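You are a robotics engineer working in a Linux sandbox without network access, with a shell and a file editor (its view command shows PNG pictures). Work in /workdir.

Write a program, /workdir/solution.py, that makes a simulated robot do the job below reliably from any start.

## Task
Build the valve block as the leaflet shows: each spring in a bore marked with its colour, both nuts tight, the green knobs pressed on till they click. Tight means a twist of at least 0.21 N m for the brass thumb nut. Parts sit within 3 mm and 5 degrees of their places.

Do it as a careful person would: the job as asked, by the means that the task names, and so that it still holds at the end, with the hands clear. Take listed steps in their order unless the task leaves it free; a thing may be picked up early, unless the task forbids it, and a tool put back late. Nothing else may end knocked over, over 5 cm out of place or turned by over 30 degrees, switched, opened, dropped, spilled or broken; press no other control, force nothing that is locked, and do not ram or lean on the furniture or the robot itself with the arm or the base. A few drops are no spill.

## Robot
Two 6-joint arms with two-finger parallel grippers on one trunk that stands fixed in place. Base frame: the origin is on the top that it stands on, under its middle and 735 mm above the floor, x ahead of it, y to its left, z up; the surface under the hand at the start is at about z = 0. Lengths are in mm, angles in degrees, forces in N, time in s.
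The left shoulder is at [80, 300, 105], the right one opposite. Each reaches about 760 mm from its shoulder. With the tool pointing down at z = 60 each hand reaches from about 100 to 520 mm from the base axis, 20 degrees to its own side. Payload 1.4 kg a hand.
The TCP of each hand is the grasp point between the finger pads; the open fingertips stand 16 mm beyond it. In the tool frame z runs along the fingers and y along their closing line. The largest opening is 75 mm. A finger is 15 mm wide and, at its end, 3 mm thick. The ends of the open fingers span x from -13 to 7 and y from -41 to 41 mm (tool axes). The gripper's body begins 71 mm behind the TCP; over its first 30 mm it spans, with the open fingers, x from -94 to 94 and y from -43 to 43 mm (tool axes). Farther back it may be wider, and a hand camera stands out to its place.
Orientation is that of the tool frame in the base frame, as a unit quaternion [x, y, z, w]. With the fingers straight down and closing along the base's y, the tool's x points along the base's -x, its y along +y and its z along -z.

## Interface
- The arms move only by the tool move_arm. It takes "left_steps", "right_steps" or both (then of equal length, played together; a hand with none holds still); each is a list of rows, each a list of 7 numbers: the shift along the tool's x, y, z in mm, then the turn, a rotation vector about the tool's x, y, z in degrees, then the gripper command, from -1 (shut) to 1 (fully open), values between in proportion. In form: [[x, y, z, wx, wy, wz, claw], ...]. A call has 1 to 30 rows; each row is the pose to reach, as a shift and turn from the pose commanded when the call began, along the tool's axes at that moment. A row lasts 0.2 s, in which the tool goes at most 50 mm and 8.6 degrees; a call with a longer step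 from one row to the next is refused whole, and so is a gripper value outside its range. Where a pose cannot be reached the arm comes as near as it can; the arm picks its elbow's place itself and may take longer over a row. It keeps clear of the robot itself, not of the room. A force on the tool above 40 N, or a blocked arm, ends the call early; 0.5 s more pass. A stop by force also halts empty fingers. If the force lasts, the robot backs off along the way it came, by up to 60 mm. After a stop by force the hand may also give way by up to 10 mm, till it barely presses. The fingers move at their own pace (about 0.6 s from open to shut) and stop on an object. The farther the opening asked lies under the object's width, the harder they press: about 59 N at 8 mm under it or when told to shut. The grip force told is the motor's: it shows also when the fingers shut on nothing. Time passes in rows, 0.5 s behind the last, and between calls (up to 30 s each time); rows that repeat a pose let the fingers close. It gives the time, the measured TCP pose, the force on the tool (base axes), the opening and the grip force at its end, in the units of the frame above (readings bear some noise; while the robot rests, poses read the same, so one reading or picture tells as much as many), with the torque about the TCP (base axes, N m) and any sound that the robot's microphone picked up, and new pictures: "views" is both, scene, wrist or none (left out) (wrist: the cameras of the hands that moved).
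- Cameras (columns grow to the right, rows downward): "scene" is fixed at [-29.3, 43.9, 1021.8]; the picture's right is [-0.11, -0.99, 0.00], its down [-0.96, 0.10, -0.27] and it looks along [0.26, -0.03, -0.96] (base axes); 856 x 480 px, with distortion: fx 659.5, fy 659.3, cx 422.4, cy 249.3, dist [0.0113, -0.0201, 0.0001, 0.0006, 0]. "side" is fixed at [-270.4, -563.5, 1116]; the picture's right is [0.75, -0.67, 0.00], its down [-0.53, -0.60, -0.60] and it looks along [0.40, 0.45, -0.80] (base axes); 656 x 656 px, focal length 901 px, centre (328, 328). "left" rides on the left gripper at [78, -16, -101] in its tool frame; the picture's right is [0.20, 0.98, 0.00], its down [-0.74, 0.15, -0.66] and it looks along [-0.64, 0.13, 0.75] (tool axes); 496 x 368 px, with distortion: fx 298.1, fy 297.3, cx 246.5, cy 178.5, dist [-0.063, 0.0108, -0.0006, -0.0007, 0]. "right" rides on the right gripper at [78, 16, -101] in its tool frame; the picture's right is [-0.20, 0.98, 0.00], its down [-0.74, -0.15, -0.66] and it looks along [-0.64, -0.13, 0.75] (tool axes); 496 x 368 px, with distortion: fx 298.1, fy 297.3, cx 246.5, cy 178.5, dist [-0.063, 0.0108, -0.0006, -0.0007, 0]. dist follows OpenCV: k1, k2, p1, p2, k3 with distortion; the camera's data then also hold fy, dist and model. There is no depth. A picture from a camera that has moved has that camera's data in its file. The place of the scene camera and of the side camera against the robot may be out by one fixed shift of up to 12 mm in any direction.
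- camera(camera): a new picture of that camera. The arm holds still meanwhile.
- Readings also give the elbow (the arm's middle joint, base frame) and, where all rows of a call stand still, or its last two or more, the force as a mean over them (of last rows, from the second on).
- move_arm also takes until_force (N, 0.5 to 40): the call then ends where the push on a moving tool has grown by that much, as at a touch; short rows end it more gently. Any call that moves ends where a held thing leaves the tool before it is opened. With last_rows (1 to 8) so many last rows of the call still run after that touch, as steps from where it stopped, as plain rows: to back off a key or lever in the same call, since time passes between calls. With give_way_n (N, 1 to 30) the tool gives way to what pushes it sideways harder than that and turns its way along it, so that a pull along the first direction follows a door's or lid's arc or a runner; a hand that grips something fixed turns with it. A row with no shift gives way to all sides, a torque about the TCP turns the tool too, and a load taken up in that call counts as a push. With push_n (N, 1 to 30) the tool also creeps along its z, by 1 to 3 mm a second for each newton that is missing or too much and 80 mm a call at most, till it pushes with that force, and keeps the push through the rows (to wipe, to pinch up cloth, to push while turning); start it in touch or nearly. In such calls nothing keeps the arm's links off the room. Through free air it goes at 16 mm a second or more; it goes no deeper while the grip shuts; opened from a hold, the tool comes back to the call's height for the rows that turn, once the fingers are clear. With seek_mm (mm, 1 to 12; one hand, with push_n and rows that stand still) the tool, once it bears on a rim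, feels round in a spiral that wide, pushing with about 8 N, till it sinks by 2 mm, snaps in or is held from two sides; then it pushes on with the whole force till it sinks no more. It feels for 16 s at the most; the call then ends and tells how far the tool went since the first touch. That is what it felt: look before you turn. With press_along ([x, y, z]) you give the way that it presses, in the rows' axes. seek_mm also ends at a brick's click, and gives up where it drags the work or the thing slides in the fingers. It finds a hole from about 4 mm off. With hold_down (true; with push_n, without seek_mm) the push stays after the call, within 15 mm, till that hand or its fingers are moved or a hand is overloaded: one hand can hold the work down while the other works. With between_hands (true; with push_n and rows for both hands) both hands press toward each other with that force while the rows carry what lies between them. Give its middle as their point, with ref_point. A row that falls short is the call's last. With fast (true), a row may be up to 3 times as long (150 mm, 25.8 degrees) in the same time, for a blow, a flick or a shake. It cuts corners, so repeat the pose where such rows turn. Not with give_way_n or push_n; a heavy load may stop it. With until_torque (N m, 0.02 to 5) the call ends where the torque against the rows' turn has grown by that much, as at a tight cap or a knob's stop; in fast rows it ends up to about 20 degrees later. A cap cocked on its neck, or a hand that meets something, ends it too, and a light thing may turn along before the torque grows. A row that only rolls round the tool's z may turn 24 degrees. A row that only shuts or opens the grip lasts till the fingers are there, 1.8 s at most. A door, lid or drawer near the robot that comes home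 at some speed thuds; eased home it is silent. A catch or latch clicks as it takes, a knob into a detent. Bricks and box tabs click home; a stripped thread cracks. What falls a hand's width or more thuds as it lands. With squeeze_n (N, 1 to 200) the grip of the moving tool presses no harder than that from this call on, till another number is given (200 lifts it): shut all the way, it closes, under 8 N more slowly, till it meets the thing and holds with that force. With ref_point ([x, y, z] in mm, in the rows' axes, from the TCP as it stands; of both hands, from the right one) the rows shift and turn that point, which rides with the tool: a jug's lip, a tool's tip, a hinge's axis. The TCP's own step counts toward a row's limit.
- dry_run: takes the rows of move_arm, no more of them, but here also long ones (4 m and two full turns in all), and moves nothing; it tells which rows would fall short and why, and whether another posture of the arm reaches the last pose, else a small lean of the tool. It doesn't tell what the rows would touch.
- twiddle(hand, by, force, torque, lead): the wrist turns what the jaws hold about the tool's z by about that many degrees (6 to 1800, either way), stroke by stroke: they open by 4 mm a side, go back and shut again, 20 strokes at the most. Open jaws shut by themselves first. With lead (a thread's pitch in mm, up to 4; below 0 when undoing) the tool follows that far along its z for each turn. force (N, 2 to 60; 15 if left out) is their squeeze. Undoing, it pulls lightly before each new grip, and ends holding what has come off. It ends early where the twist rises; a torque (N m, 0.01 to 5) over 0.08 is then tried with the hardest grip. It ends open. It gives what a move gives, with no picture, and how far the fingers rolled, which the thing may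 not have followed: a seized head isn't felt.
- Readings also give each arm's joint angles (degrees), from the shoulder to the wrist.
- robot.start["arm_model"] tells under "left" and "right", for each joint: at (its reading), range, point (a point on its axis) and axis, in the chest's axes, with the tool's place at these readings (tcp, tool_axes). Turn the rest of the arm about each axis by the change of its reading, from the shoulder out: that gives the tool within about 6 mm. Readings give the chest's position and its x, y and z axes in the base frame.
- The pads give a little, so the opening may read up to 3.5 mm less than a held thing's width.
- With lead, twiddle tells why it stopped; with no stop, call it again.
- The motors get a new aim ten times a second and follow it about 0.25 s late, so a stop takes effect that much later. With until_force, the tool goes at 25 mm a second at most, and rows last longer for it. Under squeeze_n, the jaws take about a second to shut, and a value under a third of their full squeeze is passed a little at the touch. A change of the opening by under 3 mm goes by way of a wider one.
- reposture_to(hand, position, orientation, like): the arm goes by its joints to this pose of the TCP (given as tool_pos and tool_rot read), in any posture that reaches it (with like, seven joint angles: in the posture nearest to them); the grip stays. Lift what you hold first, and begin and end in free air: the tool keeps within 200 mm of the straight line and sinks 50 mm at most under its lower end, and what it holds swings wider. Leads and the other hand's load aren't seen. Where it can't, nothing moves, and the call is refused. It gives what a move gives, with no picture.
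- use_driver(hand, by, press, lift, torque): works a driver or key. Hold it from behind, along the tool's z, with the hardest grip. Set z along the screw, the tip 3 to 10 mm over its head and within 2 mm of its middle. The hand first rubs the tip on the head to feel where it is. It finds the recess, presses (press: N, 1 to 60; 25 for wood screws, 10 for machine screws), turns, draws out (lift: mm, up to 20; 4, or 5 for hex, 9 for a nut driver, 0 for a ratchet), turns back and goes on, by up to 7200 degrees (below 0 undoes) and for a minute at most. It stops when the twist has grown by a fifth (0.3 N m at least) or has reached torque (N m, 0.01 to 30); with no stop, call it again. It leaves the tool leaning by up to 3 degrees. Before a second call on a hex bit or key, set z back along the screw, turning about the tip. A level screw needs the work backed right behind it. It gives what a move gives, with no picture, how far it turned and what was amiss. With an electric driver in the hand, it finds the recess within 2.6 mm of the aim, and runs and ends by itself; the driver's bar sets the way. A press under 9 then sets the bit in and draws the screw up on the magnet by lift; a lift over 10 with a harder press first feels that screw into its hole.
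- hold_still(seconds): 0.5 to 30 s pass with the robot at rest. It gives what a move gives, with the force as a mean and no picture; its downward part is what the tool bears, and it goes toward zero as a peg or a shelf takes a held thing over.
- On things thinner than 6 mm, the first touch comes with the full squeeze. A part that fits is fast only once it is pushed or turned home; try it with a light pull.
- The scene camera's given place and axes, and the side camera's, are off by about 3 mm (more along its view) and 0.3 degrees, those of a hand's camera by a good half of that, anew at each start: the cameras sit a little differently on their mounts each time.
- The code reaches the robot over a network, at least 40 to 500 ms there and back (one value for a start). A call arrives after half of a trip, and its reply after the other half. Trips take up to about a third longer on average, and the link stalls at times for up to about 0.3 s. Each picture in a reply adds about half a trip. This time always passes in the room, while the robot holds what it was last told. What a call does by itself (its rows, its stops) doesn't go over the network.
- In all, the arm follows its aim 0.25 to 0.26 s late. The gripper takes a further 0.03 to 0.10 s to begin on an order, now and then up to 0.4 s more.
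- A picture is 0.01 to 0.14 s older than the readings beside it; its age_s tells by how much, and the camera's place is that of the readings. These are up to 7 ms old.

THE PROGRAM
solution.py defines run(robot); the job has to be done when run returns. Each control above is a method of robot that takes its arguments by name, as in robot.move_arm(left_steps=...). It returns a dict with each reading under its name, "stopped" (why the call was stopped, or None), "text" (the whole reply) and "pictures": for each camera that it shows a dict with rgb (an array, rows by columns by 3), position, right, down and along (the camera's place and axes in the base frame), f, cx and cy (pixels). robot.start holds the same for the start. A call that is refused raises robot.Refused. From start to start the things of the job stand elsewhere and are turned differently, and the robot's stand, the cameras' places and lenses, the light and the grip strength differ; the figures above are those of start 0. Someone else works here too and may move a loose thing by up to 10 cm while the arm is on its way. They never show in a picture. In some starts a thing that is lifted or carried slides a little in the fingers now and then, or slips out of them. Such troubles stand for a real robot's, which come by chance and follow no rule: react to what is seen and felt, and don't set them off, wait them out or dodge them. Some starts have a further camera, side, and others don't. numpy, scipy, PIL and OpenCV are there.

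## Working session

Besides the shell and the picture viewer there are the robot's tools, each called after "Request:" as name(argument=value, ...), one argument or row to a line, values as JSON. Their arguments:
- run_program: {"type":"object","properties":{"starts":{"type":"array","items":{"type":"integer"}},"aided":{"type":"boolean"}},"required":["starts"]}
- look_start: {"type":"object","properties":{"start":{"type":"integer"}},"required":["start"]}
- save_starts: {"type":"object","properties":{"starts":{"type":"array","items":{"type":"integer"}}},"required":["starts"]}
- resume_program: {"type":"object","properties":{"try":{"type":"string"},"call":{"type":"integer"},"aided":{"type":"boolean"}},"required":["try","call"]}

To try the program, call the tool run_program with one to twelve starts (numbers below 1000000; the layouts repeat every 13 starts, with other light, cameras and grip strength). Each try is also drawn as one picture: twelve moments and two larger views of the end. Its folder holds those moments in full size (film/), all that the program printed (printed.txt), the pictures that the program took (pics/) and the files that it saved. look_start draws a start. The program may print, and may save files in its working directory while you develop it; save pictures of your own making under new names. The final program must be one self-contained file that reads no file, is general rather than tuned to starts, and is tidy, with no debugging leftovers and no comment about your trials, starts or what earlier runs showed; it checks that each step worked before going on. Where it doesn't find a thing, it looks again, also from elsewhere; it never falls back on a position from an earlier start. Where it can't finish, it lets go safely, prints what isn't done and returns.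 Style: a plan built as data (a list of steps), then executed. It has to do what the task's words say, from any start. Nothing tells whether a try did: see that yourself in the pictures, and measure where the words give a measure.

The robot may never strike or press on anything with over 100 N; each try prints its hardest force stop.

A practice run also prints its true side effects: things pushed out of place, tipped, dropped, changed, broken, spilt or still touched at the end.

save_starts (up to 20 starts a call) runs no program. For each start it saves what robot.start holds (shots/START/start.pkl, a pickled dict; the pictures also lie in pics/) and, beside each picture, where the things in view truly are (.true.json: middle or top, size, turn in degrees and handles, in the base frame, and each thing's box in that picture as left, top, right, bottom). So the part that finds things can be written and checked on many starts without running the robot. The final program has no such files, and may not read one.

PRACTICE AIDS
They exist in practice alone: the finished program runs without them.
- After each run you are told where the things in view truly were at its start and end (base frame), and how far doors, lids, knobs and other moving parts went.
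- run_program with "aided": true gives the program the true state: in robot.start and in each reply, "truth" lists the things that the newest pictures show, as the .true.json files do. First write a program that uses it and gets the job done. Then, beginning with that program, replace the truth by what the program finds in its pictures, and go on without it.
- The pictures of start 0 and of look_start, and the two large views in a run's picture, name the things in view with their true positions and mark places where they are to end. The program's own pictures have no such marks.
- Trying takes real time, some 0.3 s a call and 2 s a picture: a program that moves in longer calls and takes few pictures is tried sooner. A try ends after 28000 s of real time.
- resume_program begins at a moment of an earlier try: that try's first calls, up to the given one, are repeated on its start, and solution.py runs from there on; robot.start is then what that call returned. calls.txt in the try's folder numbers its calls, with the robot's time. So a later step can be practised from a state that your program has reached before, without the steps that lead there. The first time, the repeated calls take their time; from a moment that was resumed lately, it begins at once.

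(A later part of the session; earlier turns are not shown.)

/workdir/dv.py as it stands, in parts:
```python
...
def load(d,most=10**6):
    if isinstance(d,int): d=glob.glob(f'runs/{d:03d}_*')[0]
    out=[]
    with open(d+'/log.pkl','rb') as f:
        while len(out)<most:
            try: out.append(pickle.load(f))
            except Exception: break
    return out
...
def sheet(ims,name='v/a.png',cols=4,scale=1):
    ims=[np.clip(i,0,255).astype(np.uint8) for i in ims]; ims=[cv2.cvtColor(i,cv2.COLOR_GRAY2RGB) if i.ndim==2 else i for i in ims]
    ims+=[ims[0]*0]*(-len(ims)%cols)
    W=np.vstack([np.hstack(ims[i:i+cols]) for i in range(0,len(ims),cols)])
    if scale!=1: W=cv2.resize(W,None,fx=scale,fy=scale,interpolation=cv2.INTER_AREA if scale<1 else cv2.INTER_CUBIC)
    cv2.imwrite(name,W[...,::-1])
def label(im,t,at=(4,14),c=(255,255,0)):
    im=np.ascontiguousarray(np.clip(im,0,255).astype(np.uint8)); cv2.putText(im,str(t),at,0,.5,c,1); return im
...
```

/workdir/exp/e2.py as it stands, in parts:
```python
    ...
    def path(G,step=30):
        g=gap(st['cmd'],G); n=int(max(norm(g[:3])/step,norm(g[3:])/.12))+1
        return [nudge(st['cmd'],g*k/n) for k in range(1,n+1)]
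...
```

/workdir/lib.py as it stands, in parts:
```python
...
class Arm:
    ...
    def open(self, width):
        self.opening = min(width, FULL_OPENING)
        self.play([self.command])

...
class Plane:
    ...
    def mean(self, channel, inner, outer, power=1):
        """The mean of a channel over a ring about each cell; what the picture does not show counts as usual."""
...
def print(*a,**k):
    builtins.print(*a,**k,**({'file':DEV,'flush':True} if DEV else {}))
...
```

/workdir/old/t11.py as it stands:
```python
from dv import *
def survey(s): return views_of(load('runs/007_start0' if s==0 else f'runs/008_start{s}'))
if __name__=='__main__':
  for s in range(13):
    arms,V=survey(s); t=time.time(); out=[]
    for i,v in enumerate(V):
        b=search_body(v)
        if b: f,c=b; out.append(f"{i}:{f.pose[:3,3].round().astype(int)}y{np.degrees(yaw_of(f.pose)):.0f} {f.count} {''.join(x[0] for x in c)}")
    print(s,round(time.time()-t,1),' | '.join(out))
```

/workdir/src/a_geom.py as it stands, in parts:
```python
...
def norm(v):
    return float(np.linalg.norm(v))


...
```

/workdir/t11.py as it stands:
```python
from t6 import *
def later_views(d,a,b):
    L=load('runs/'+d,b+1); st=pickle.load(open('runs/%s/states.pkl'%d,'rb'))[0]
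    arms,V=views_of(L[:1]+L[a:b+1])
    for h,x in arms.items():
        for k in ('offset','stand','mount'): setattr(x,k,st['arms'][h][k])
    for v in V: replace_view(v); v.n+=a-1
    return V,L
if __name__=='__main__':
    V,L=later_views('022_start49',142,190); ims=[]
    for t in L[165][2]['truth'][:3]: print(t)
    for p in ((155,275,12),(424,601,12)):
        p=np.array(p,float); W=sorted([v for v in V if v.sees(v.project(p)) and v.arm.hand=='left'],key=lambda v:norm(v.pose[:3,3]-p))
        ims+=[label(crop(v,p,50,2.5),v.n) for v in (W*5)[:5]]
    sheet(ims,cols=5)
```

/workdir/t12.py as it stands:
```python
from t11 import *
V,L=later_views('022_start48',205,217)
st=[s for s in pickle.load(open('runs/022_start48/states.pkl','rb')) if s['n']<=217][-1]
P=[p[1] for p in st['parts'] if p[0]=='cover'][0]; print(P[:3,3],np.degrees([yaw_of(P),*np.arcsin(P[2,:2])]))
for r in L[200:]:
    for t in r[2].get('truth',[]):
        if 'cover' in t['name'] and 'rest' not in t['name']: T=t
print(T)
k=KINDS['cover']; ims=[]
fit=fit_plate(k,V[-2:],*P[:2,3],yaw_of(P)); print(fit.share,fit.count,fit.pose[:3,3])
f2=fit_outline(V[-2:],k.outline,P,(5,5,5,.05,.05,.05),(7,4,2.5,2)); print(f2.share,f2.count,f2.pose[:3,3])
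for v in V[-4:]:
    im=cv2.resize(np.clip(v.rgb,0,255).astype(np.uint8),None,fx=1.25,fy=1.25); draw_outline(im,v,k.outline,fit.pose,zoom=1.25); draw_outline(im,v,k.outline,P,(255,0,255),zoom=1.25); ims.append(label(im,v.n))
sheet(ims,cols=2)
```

```bash
cd /workdir && ls shots/0 shots/0/pics; head -c 900 $(ls shots/0/pics/*.true.json shots/0/*.true.json 2>/dev/null | head -1); echo; grep -n "def truth" -A12 t12.py
```

```text
shots/0:
pics
start.pkl

shots/0/pics:
000_left.json
000_left.png
000_left.true.json
000_right.json
000_right.png
000_right.true.json
000_scene.json
000_scene.png
000_scene.true.json
000_side.json
000_side.png
000_side.true.json
{"time_s": 0.0, "things": [{"name": "valve liner", "centre": [322.0, 127.0, 22.0], "size": [25.0, 25.0, 44.0], "yaw": -74.0, "tilt": 0, "foot_top_z": [0.0, 44.0]}, {"name": "valve spring", "centre": [230.0, -148.0, 29.0], "size": [14.0, 14.0, 18.0], "yaw": -95.0, "tilt": 0, "foot_top_z": [20.0, 38.0]}, {"name": "valve spool", "centre": [286.0, -114.0, 37.0], "size": [15.0, 15.0, 63.0], "yaw": -95.0, "tilt": 0, "foot_top_z": [5.0, 68.0]}, {"name": "valve liner", "centre": [376.0, -85.0, 22.0], "size": [25.0, 25.0, 44.0], "yaw": 2.0, "tilt": 0, "foot_top_z": [0.0, 44.0]}, {"name": "valve spring", "centre": [234.0, -109.0, 29.0], "size": [14.0, 14.0, 18.0], "yaw": -95.0, "tilt": 0, "foot_top_z": [20.0, 38.0]}, {"name": "valve spool", "centre": [282.0, -153.0, 37.0], "size": [15.0, 15.0, 63.0], "yaw": -95.0, "tilt": 0, "foot_top_z": [5.0, 68.0]}, {"name": "valve liner", "centre": [226.0, 389
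```

```bash
cd /workdir && ls runs/043_start106/pics | grep png | tr '\n' ' ' | head -c 600; echo; wc -l runs/043_start106/calls.txt; ls runs/041_start93; grep -n "def save_state" -A25 exp/dev.py; grep -n "def find_state" -A14 exp/*.py | head -30
```

```text
000_left.png 000_right.png 000_scene.png 000_side.png 005_left.png 007_left.png 008_left.png 009_left.png 011_left.png 012_left.png 013_left.png 015_left.png 016_left.png 018_left.png 019_left.png 023_left.png 025_left.png 027_left.png 028_left.png 030_left.png 031_left.png 033_left.png 034_left.png 036_left.png 037_left.png 043_left.png 044_left.png 045_left.png 050_right.png 052_right.png 053_right.png 054_right.png 056_right.png 057_right.png 058_right.png 060_right.png 061_right.png 063_right.png 064_right.png 067_right.png 068_right.png 069_right.png 071_right.png 072_right.png 073_right.
610 runs/043_start106/calls.txt
calls.txt
dev.txt
film
film.png
log.pkl
pics
printed.txt
solution.py
states.pkl
31:def save_state(job):
32-    b=job.bench
33-    arms={h:{k:copy.deepcopy(v) for k,v in a.__dict__.items() if k not in('robot','reply','held','other')} for h,a in b.arms.items()}
34-    STATES.append(dict(n=job.robot.n,arms=arms,body=(b.body.pose,b.body.colours),parts=[(p.kind.name,p.pose,p.score,p.seat) for p in b.parts],moved=[p.moved for p in b.parts],cork=b.cork,
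35-        bare=b.bare,height=b.height.astype(np.float16),to_do=[tuple(s) for s in job.to_do]))
36-    pickle.dump(STATES,open('states.pkl','wb'))
37-def load_state(robot,path,n):
38-    st=[s for s in pickle.load(open(path,'rb')) if s['n']<=n][-1]; arms={}
39-    for h,d in st['arms'].items():
40-        a=Arm.__new__(Arm); a.adrift=False; a.barred=[]; a.held_width=0; a.__dict__.update(d); a.robot=robot; a.held=None; arms[h]=a
41-        if robot is not None: a.take_readings(robot.start)
42-    b=Bench(arms); b.body=Body(*st['body']); b.bare=st['bare']; b.height=st['height'].astype(float)
43-    b.field=distance_field(b.height,5.)
44-    for name,P,score,seat in st['parts']: b.parts.append(Part(KINDS[name],P,score)); b.parts[-1].seat=seat
45-    b.cork=st.get('cork',np.zeros_like(b.bare)); b.steel=np.zeros_like(b.bare)
46-    for p,m in zip(b.parts,st.get('moved',())): p.moved=m
47-    job=Job.__new__(Job); job.robot=robot; job.faults=(Trouble,robot.Refused if robot else Trouble); job.bench=b; job.scout=Scout(b); job.handler=Handler(job.scout); job.planner=job.handler.planner
48-    job.actions={"put in": job.assemble, "lay on": job.assemble, "press on": job.assemble, "screw on": job.screw_on}
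49-    job.to_do=[Step(*s) for s in st['to_do']]
50-    if robot is not None: robot.n=st['n']
51-    return job
52-def summary(job):
53-    builtins.print('left',len(job.to_do),'calls',job.robot.n,'wall %.0f cpu %.0f'%(_time.time()-T0,_time.process_time())); builtins.print('\n'.join(n[:100] for n in [n for n in NOTES if n.startswith('TROUBLE')][-4:]))
54-def find_state(robot,pattern):
55-    import glob
56-    q={h:read_joints(h,robot.start[h+'_joint angles']) for h in HANDS}
exp/dev.py:54:def find_state(robot,pattern):
exp/dev.py-55-    import glob
exp/dev.py-56-    q={h:read_joints(h,robot.start[h+'_joint angles']) for h in HANDS}
exp/dev.py-57-    d,path,n=min((sum(norm(st['arms'][h]['read']-q[h]) for h in HANDS),p,st['n']) for p in glob.glob('/workdir/runs/%s/states.pkl'%pattern) for st in pickle.load(open(p,'rb')))
exp/dev.py-58-    print('state',path,n,d); return path,n
```

```bash
cd /workdir && cat > t45.py <<'E'
from dv import *
import json,sys
body={}
for p in glob.glob('runs/0[34]*_start*/states.pkl'):
    s=int(p.split('start')[1].split('/')[0])%13
    if s not in body:
        try: body[s]=pickle.load(open(p,'rb'))[0]['body'][0]
        except Exception as e: pass
def block_views(d):
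    s=int(d.split('start')[1])%13; B=body[s]; out=[]
    for f in sorted(glob.glob(d+'/pics/*.json'),key=lambda f:int(os.path.basename(f).split('_')[0])):
        if 'left' not in f and 'right' not in f or 'true' in f: continue
        c=json.load(open(f)); R=np.array([c['right'],c['down'],c['along']]); p=np.array(c['position'])
        q=R@(B[:3,3]-p); u=q[:2]/q[2]*c['f']+[c['cx'],c['cy']]
        if q[2]>0 and 20<u[0]<476 and 20<u[1]<340 and np.linalg.norm(q)<330:
            out.append((int(os.path.basename(f).split('_')[0]),f[:-4]+'png',np.linalg.norm(q),u,(p-B[:3,3])[2]/np.linalg.norm(q)))
    return out
if __name__=='__main__':
    print(sorted(body))
    V=[v for v in block_views('runs/043_start'+sys.argv[1]) if int(sys.argv[2])<=v[0]<=int(sys.argv[3])]
    print([(v[0],round(v[2])) for v in V])
    sheet([label(cv2.imread(v[1])[...,::-1],v[0]) for v in V[:30]],cols=6,scale=.62)
E
python3 t45.py 106 130 330
```

```text
[0, 1, 2, 3, 4, 5, 6, 7, 8, 9, 10, 11, 12]
[(130, 169), (132, 284), (136, 283), (137, 186), (138, 173), (146, 177), (151, 187), (152, 179), (160, 182), (167, 169), (168, 159), (172, 170), (178, 164), (179, 153), (182, 168), (188, 170), (189, 158), (194, 172), (201, 168), (202, 158), (208, 171), (215, 197), (216, 184), (222, 186), (229, 189), (230, 177), (234, 180), (241, 189), (242, 179), (249, 183), (256, 197), (257, 186), (261, 192), (273, 202), (275, 186), (281, 183), (296, 204), (298, 179), (307, 171), (313, 204), (314, 195), (318, 207), (320, 228)]
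```

View /workdir/v/a.png

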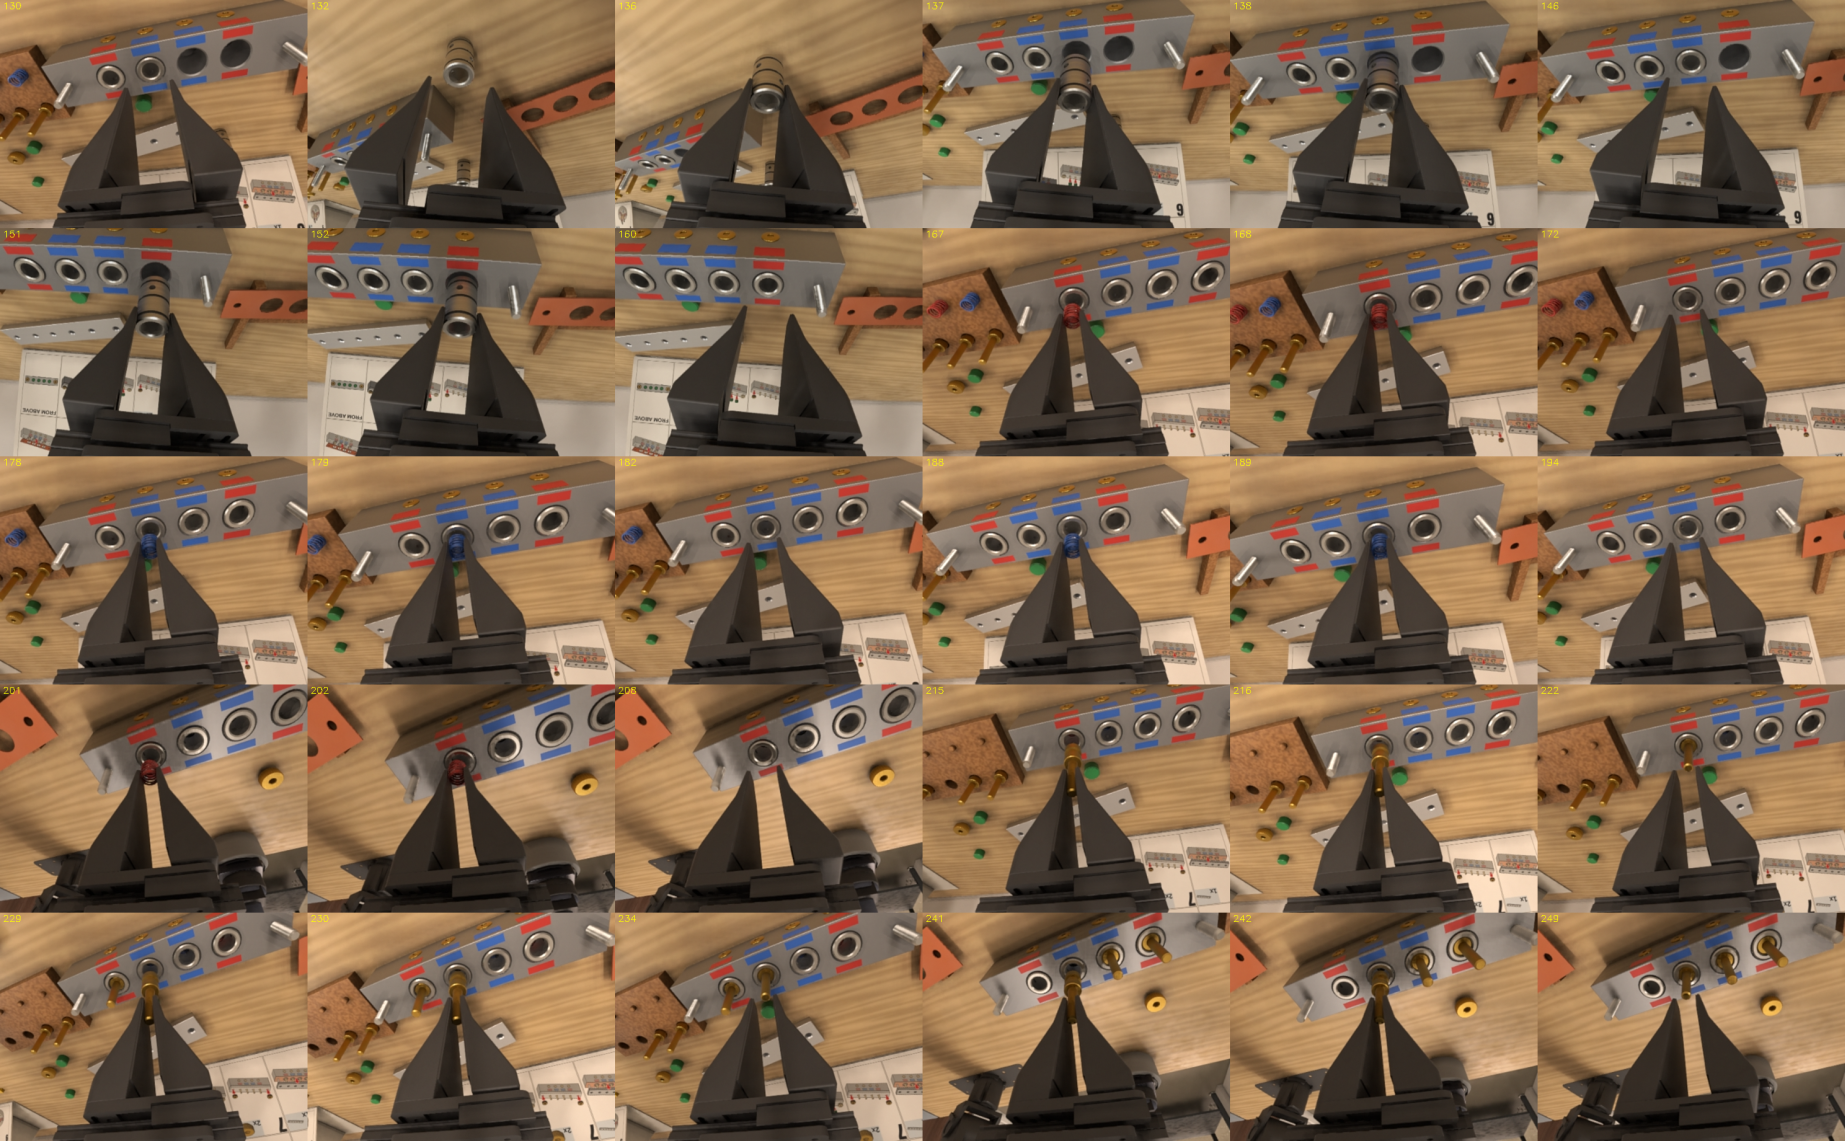

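```bash
cd /workdir && cat > t46.py <<'E'
from t45 import *
rows=[]
for d in sorted(glob.glob('runs/043_start*')):
    V=block_views(d); found=[]
    for n,f,dist,u,st in V:
        if dist>215: continue
        im=cv2.imread(f)[...,::-1].astype(np.float32)
        # dark finger pixels close on both sides + coloured coil between them
        best=None
        patch=im[128:156,228:254]
        r,g,b=np.moveaxis(patch,-1,0)
        red=((r>1.9*g)&(r>1.9*b)&(g<1.35*b+8)&(r>35)).mean(); blue=((b>1.15*r)&(b>1.05*g)&(b>35)).mean()
        dark=(im[175:200,215:270].max(-1)<85).mean()
        if max(red,blue)>.25 and dark>.45: found.append((n,f,red,blue))
    groups=[]
    for x in found:
        if groups and x[0]-groups[-1][0]<=2: groups[-1]=x
        else: groups.append(x)
    print(d[-3:],[(g[0],'R' if g[2]>g[3] else 'B') for g in groups])
    ims=[label(cv2.imread(g[1])[30:190,110:370,::-1],'%s #%d'%(d[-3:],g[0])) for g in groups[:6]]
    ims+=[np.zeros((160,260,3),np.uint8)]*(6-len(ims))
    rows+=ims
sheet(rows,cols=6,scale=1)
E
python3 t46.py
```

```text
104 [(91, 'B'), (171, 'R'), (181, 'B'), (192, 'B'), (205, 'R'), (208, 'R')]
105 [(176, 'R'), (187, 'B'), (200, 'B'), (210, 'R')]
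106 [(168, 'R'), (179, 'B'), (189, 'B'), (202, 'R')]
107 [(178, 'R'), (190, 'B'), (201, 'B'), (212, 'R')]
108 [(349, 'R'), (364, 'B'), (378, 'B'), (389, 'R')]
109 [(156, 'R'), (166, 'B'), (176, 'B'), (188, 'R')]
110 [(171, 'R'), (185, 'B'), (199, 'B'), (209, 'R')]
111 [(167, 'R'), (178, 'B'), (189, 'B'), (204, 'R'), (278, 'R')]
112 [(100, 'B'), (169, 'R'), (181, 'B'), (192, 'B'), (208, 'R')]
113 [(263, 'R'), (277, 'B'), (289, 'B'), (301, 'R')]
114 [(90, 'B'), (162, 'R'), (172, 'B'), (182, 'B'), (195, 'R')]
116 [(156, 'R'), (167, 'B'), (180, 'B'), (193, 'R')]
```

View /workdir/v/a.png

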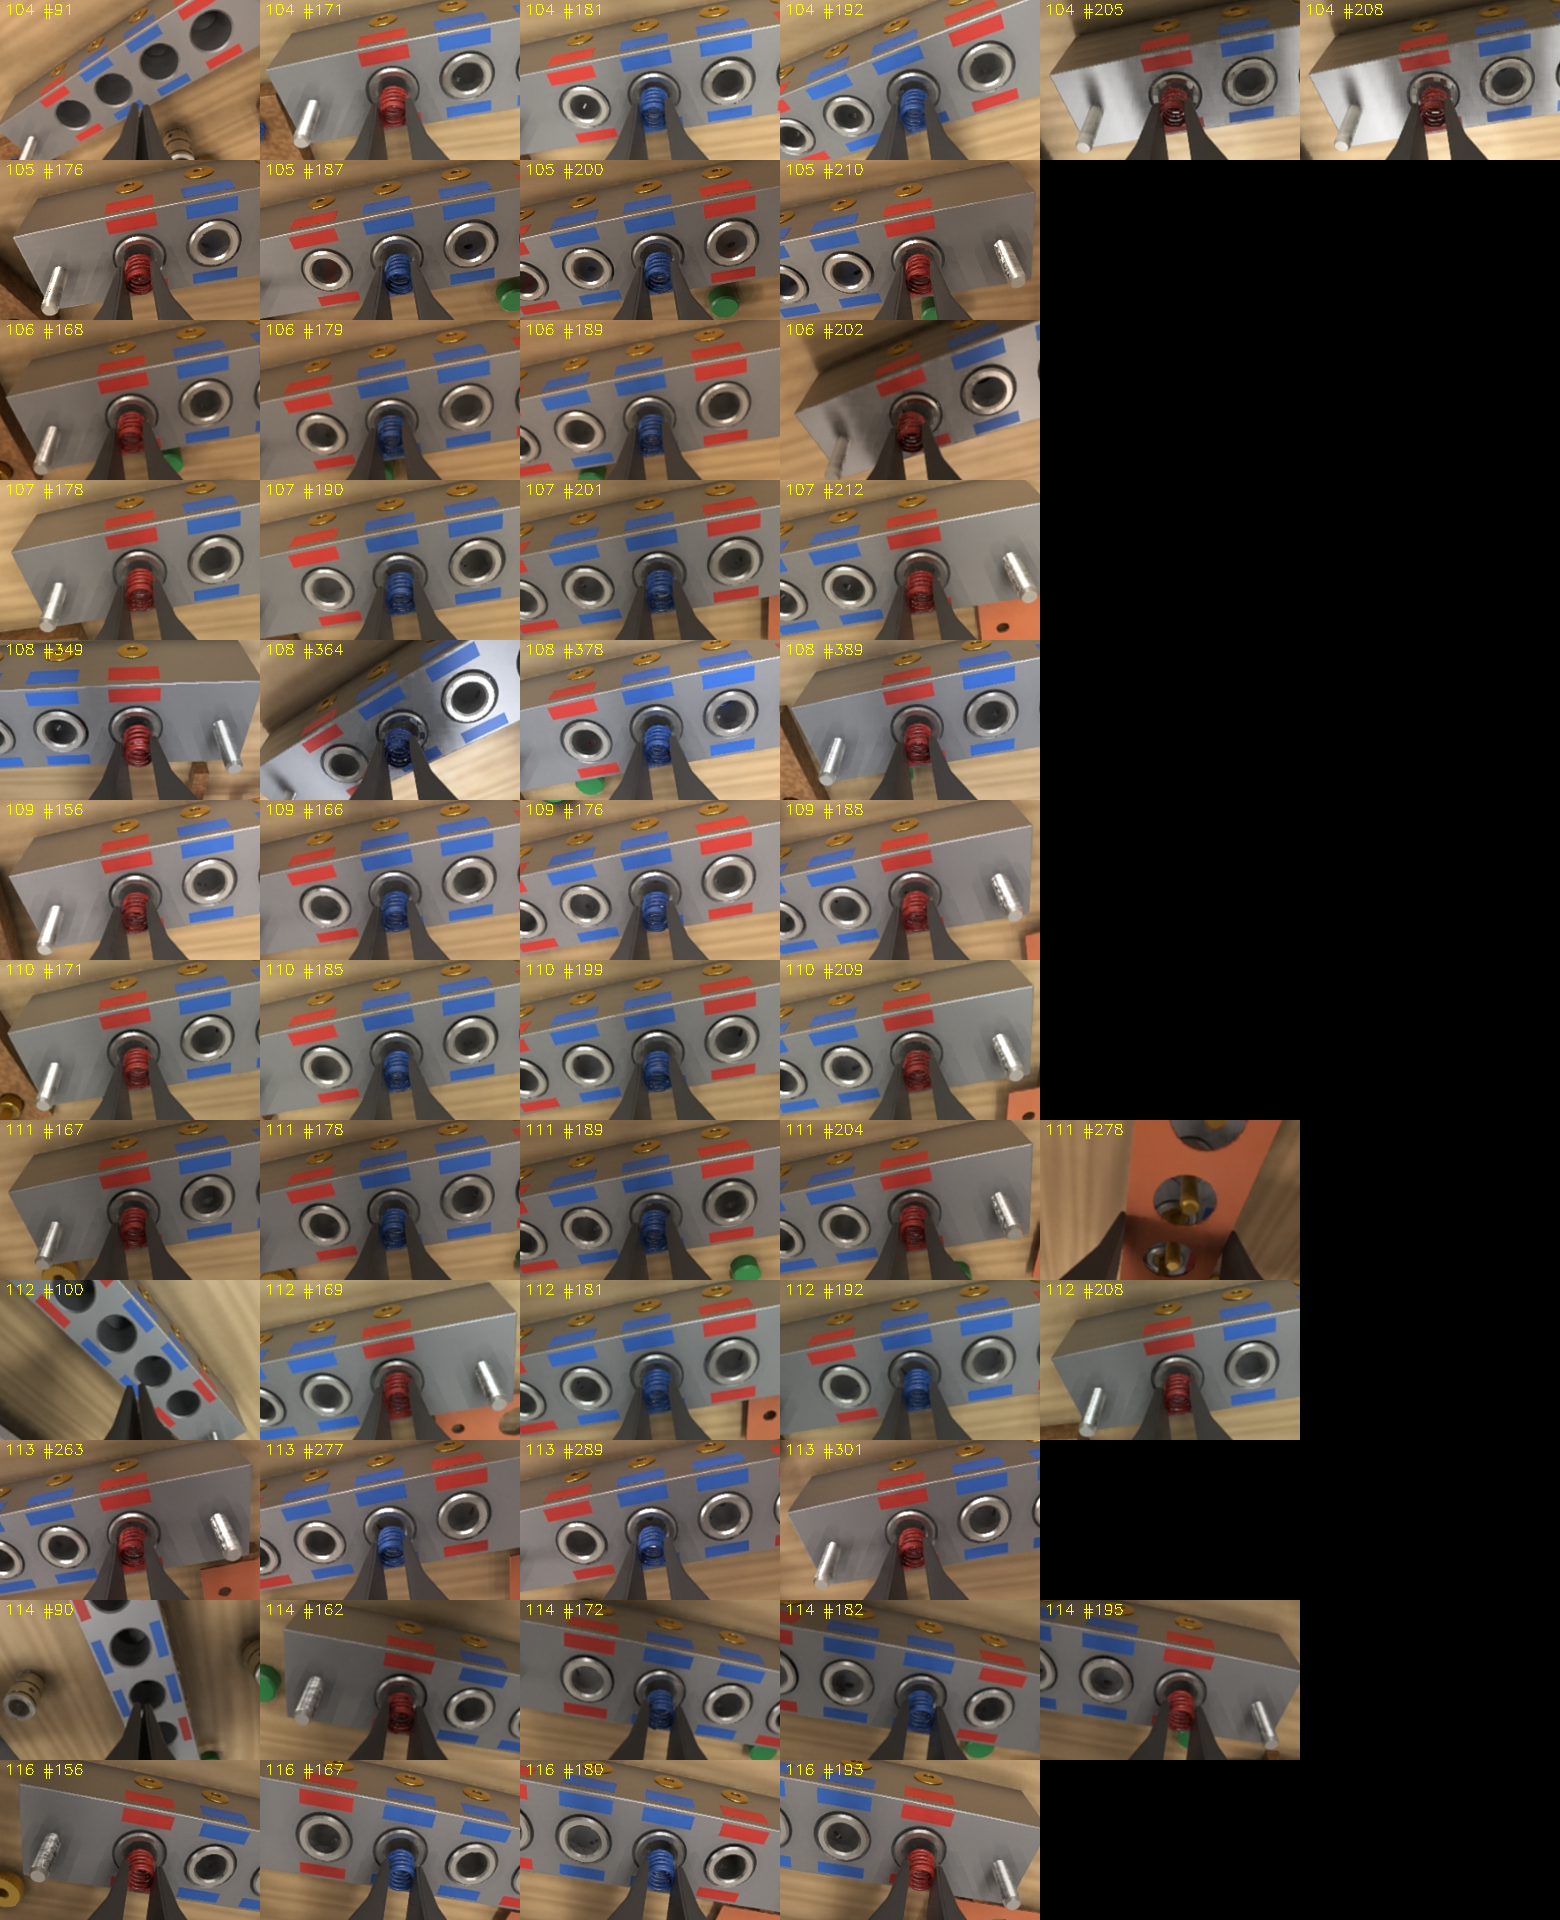

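```bash
cd /workdir && python3 - <<'E'
from t45 import *
ims=[]
for d in sorted(glob.glob('runs/043_start*')):
    v=block_views(d)[-1]
    ims.append(label(cv2.imread(v[1])[:250,:,::-1],'%s #%d'%(d[-3:],v[0])))
sheet(ims,cols=3,scale=1.2)
E
for d in runs/043_start*; do echo $d: $(tr '\n' '|' < $d/printed.txt); done
```

```text
runs/043_start104: put in the spool: the spool slipped out of the right hand|lay on the gasket: the gasket slipped out of the left hand|The valve block is built.|
runs/043_start105: The valve block is built.|
runs/043_start106: The valve block is built.|
runs/043_start107: press on the knob: the knob is not where it was|The valve block is built.|
runs/043_start108: put in the liner: the liner would not go in|lay on the gasket: the cover slipped out of the left hand|The valve block is built.|
runs/043_start109: The valve block is built.|
runs/043_start110: screw on the nut: the right hand lost its grip|The valve block is built.|
runs/043_start111: The valve block is built.|
runs/043_start112: The valve block is built.|
runs/043_start113: put in the liner: the liner is not where it was|The valve block is built.|
runs/043_start114: The valve block is built.|
runs/043_start116: The valve block is built.|
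```

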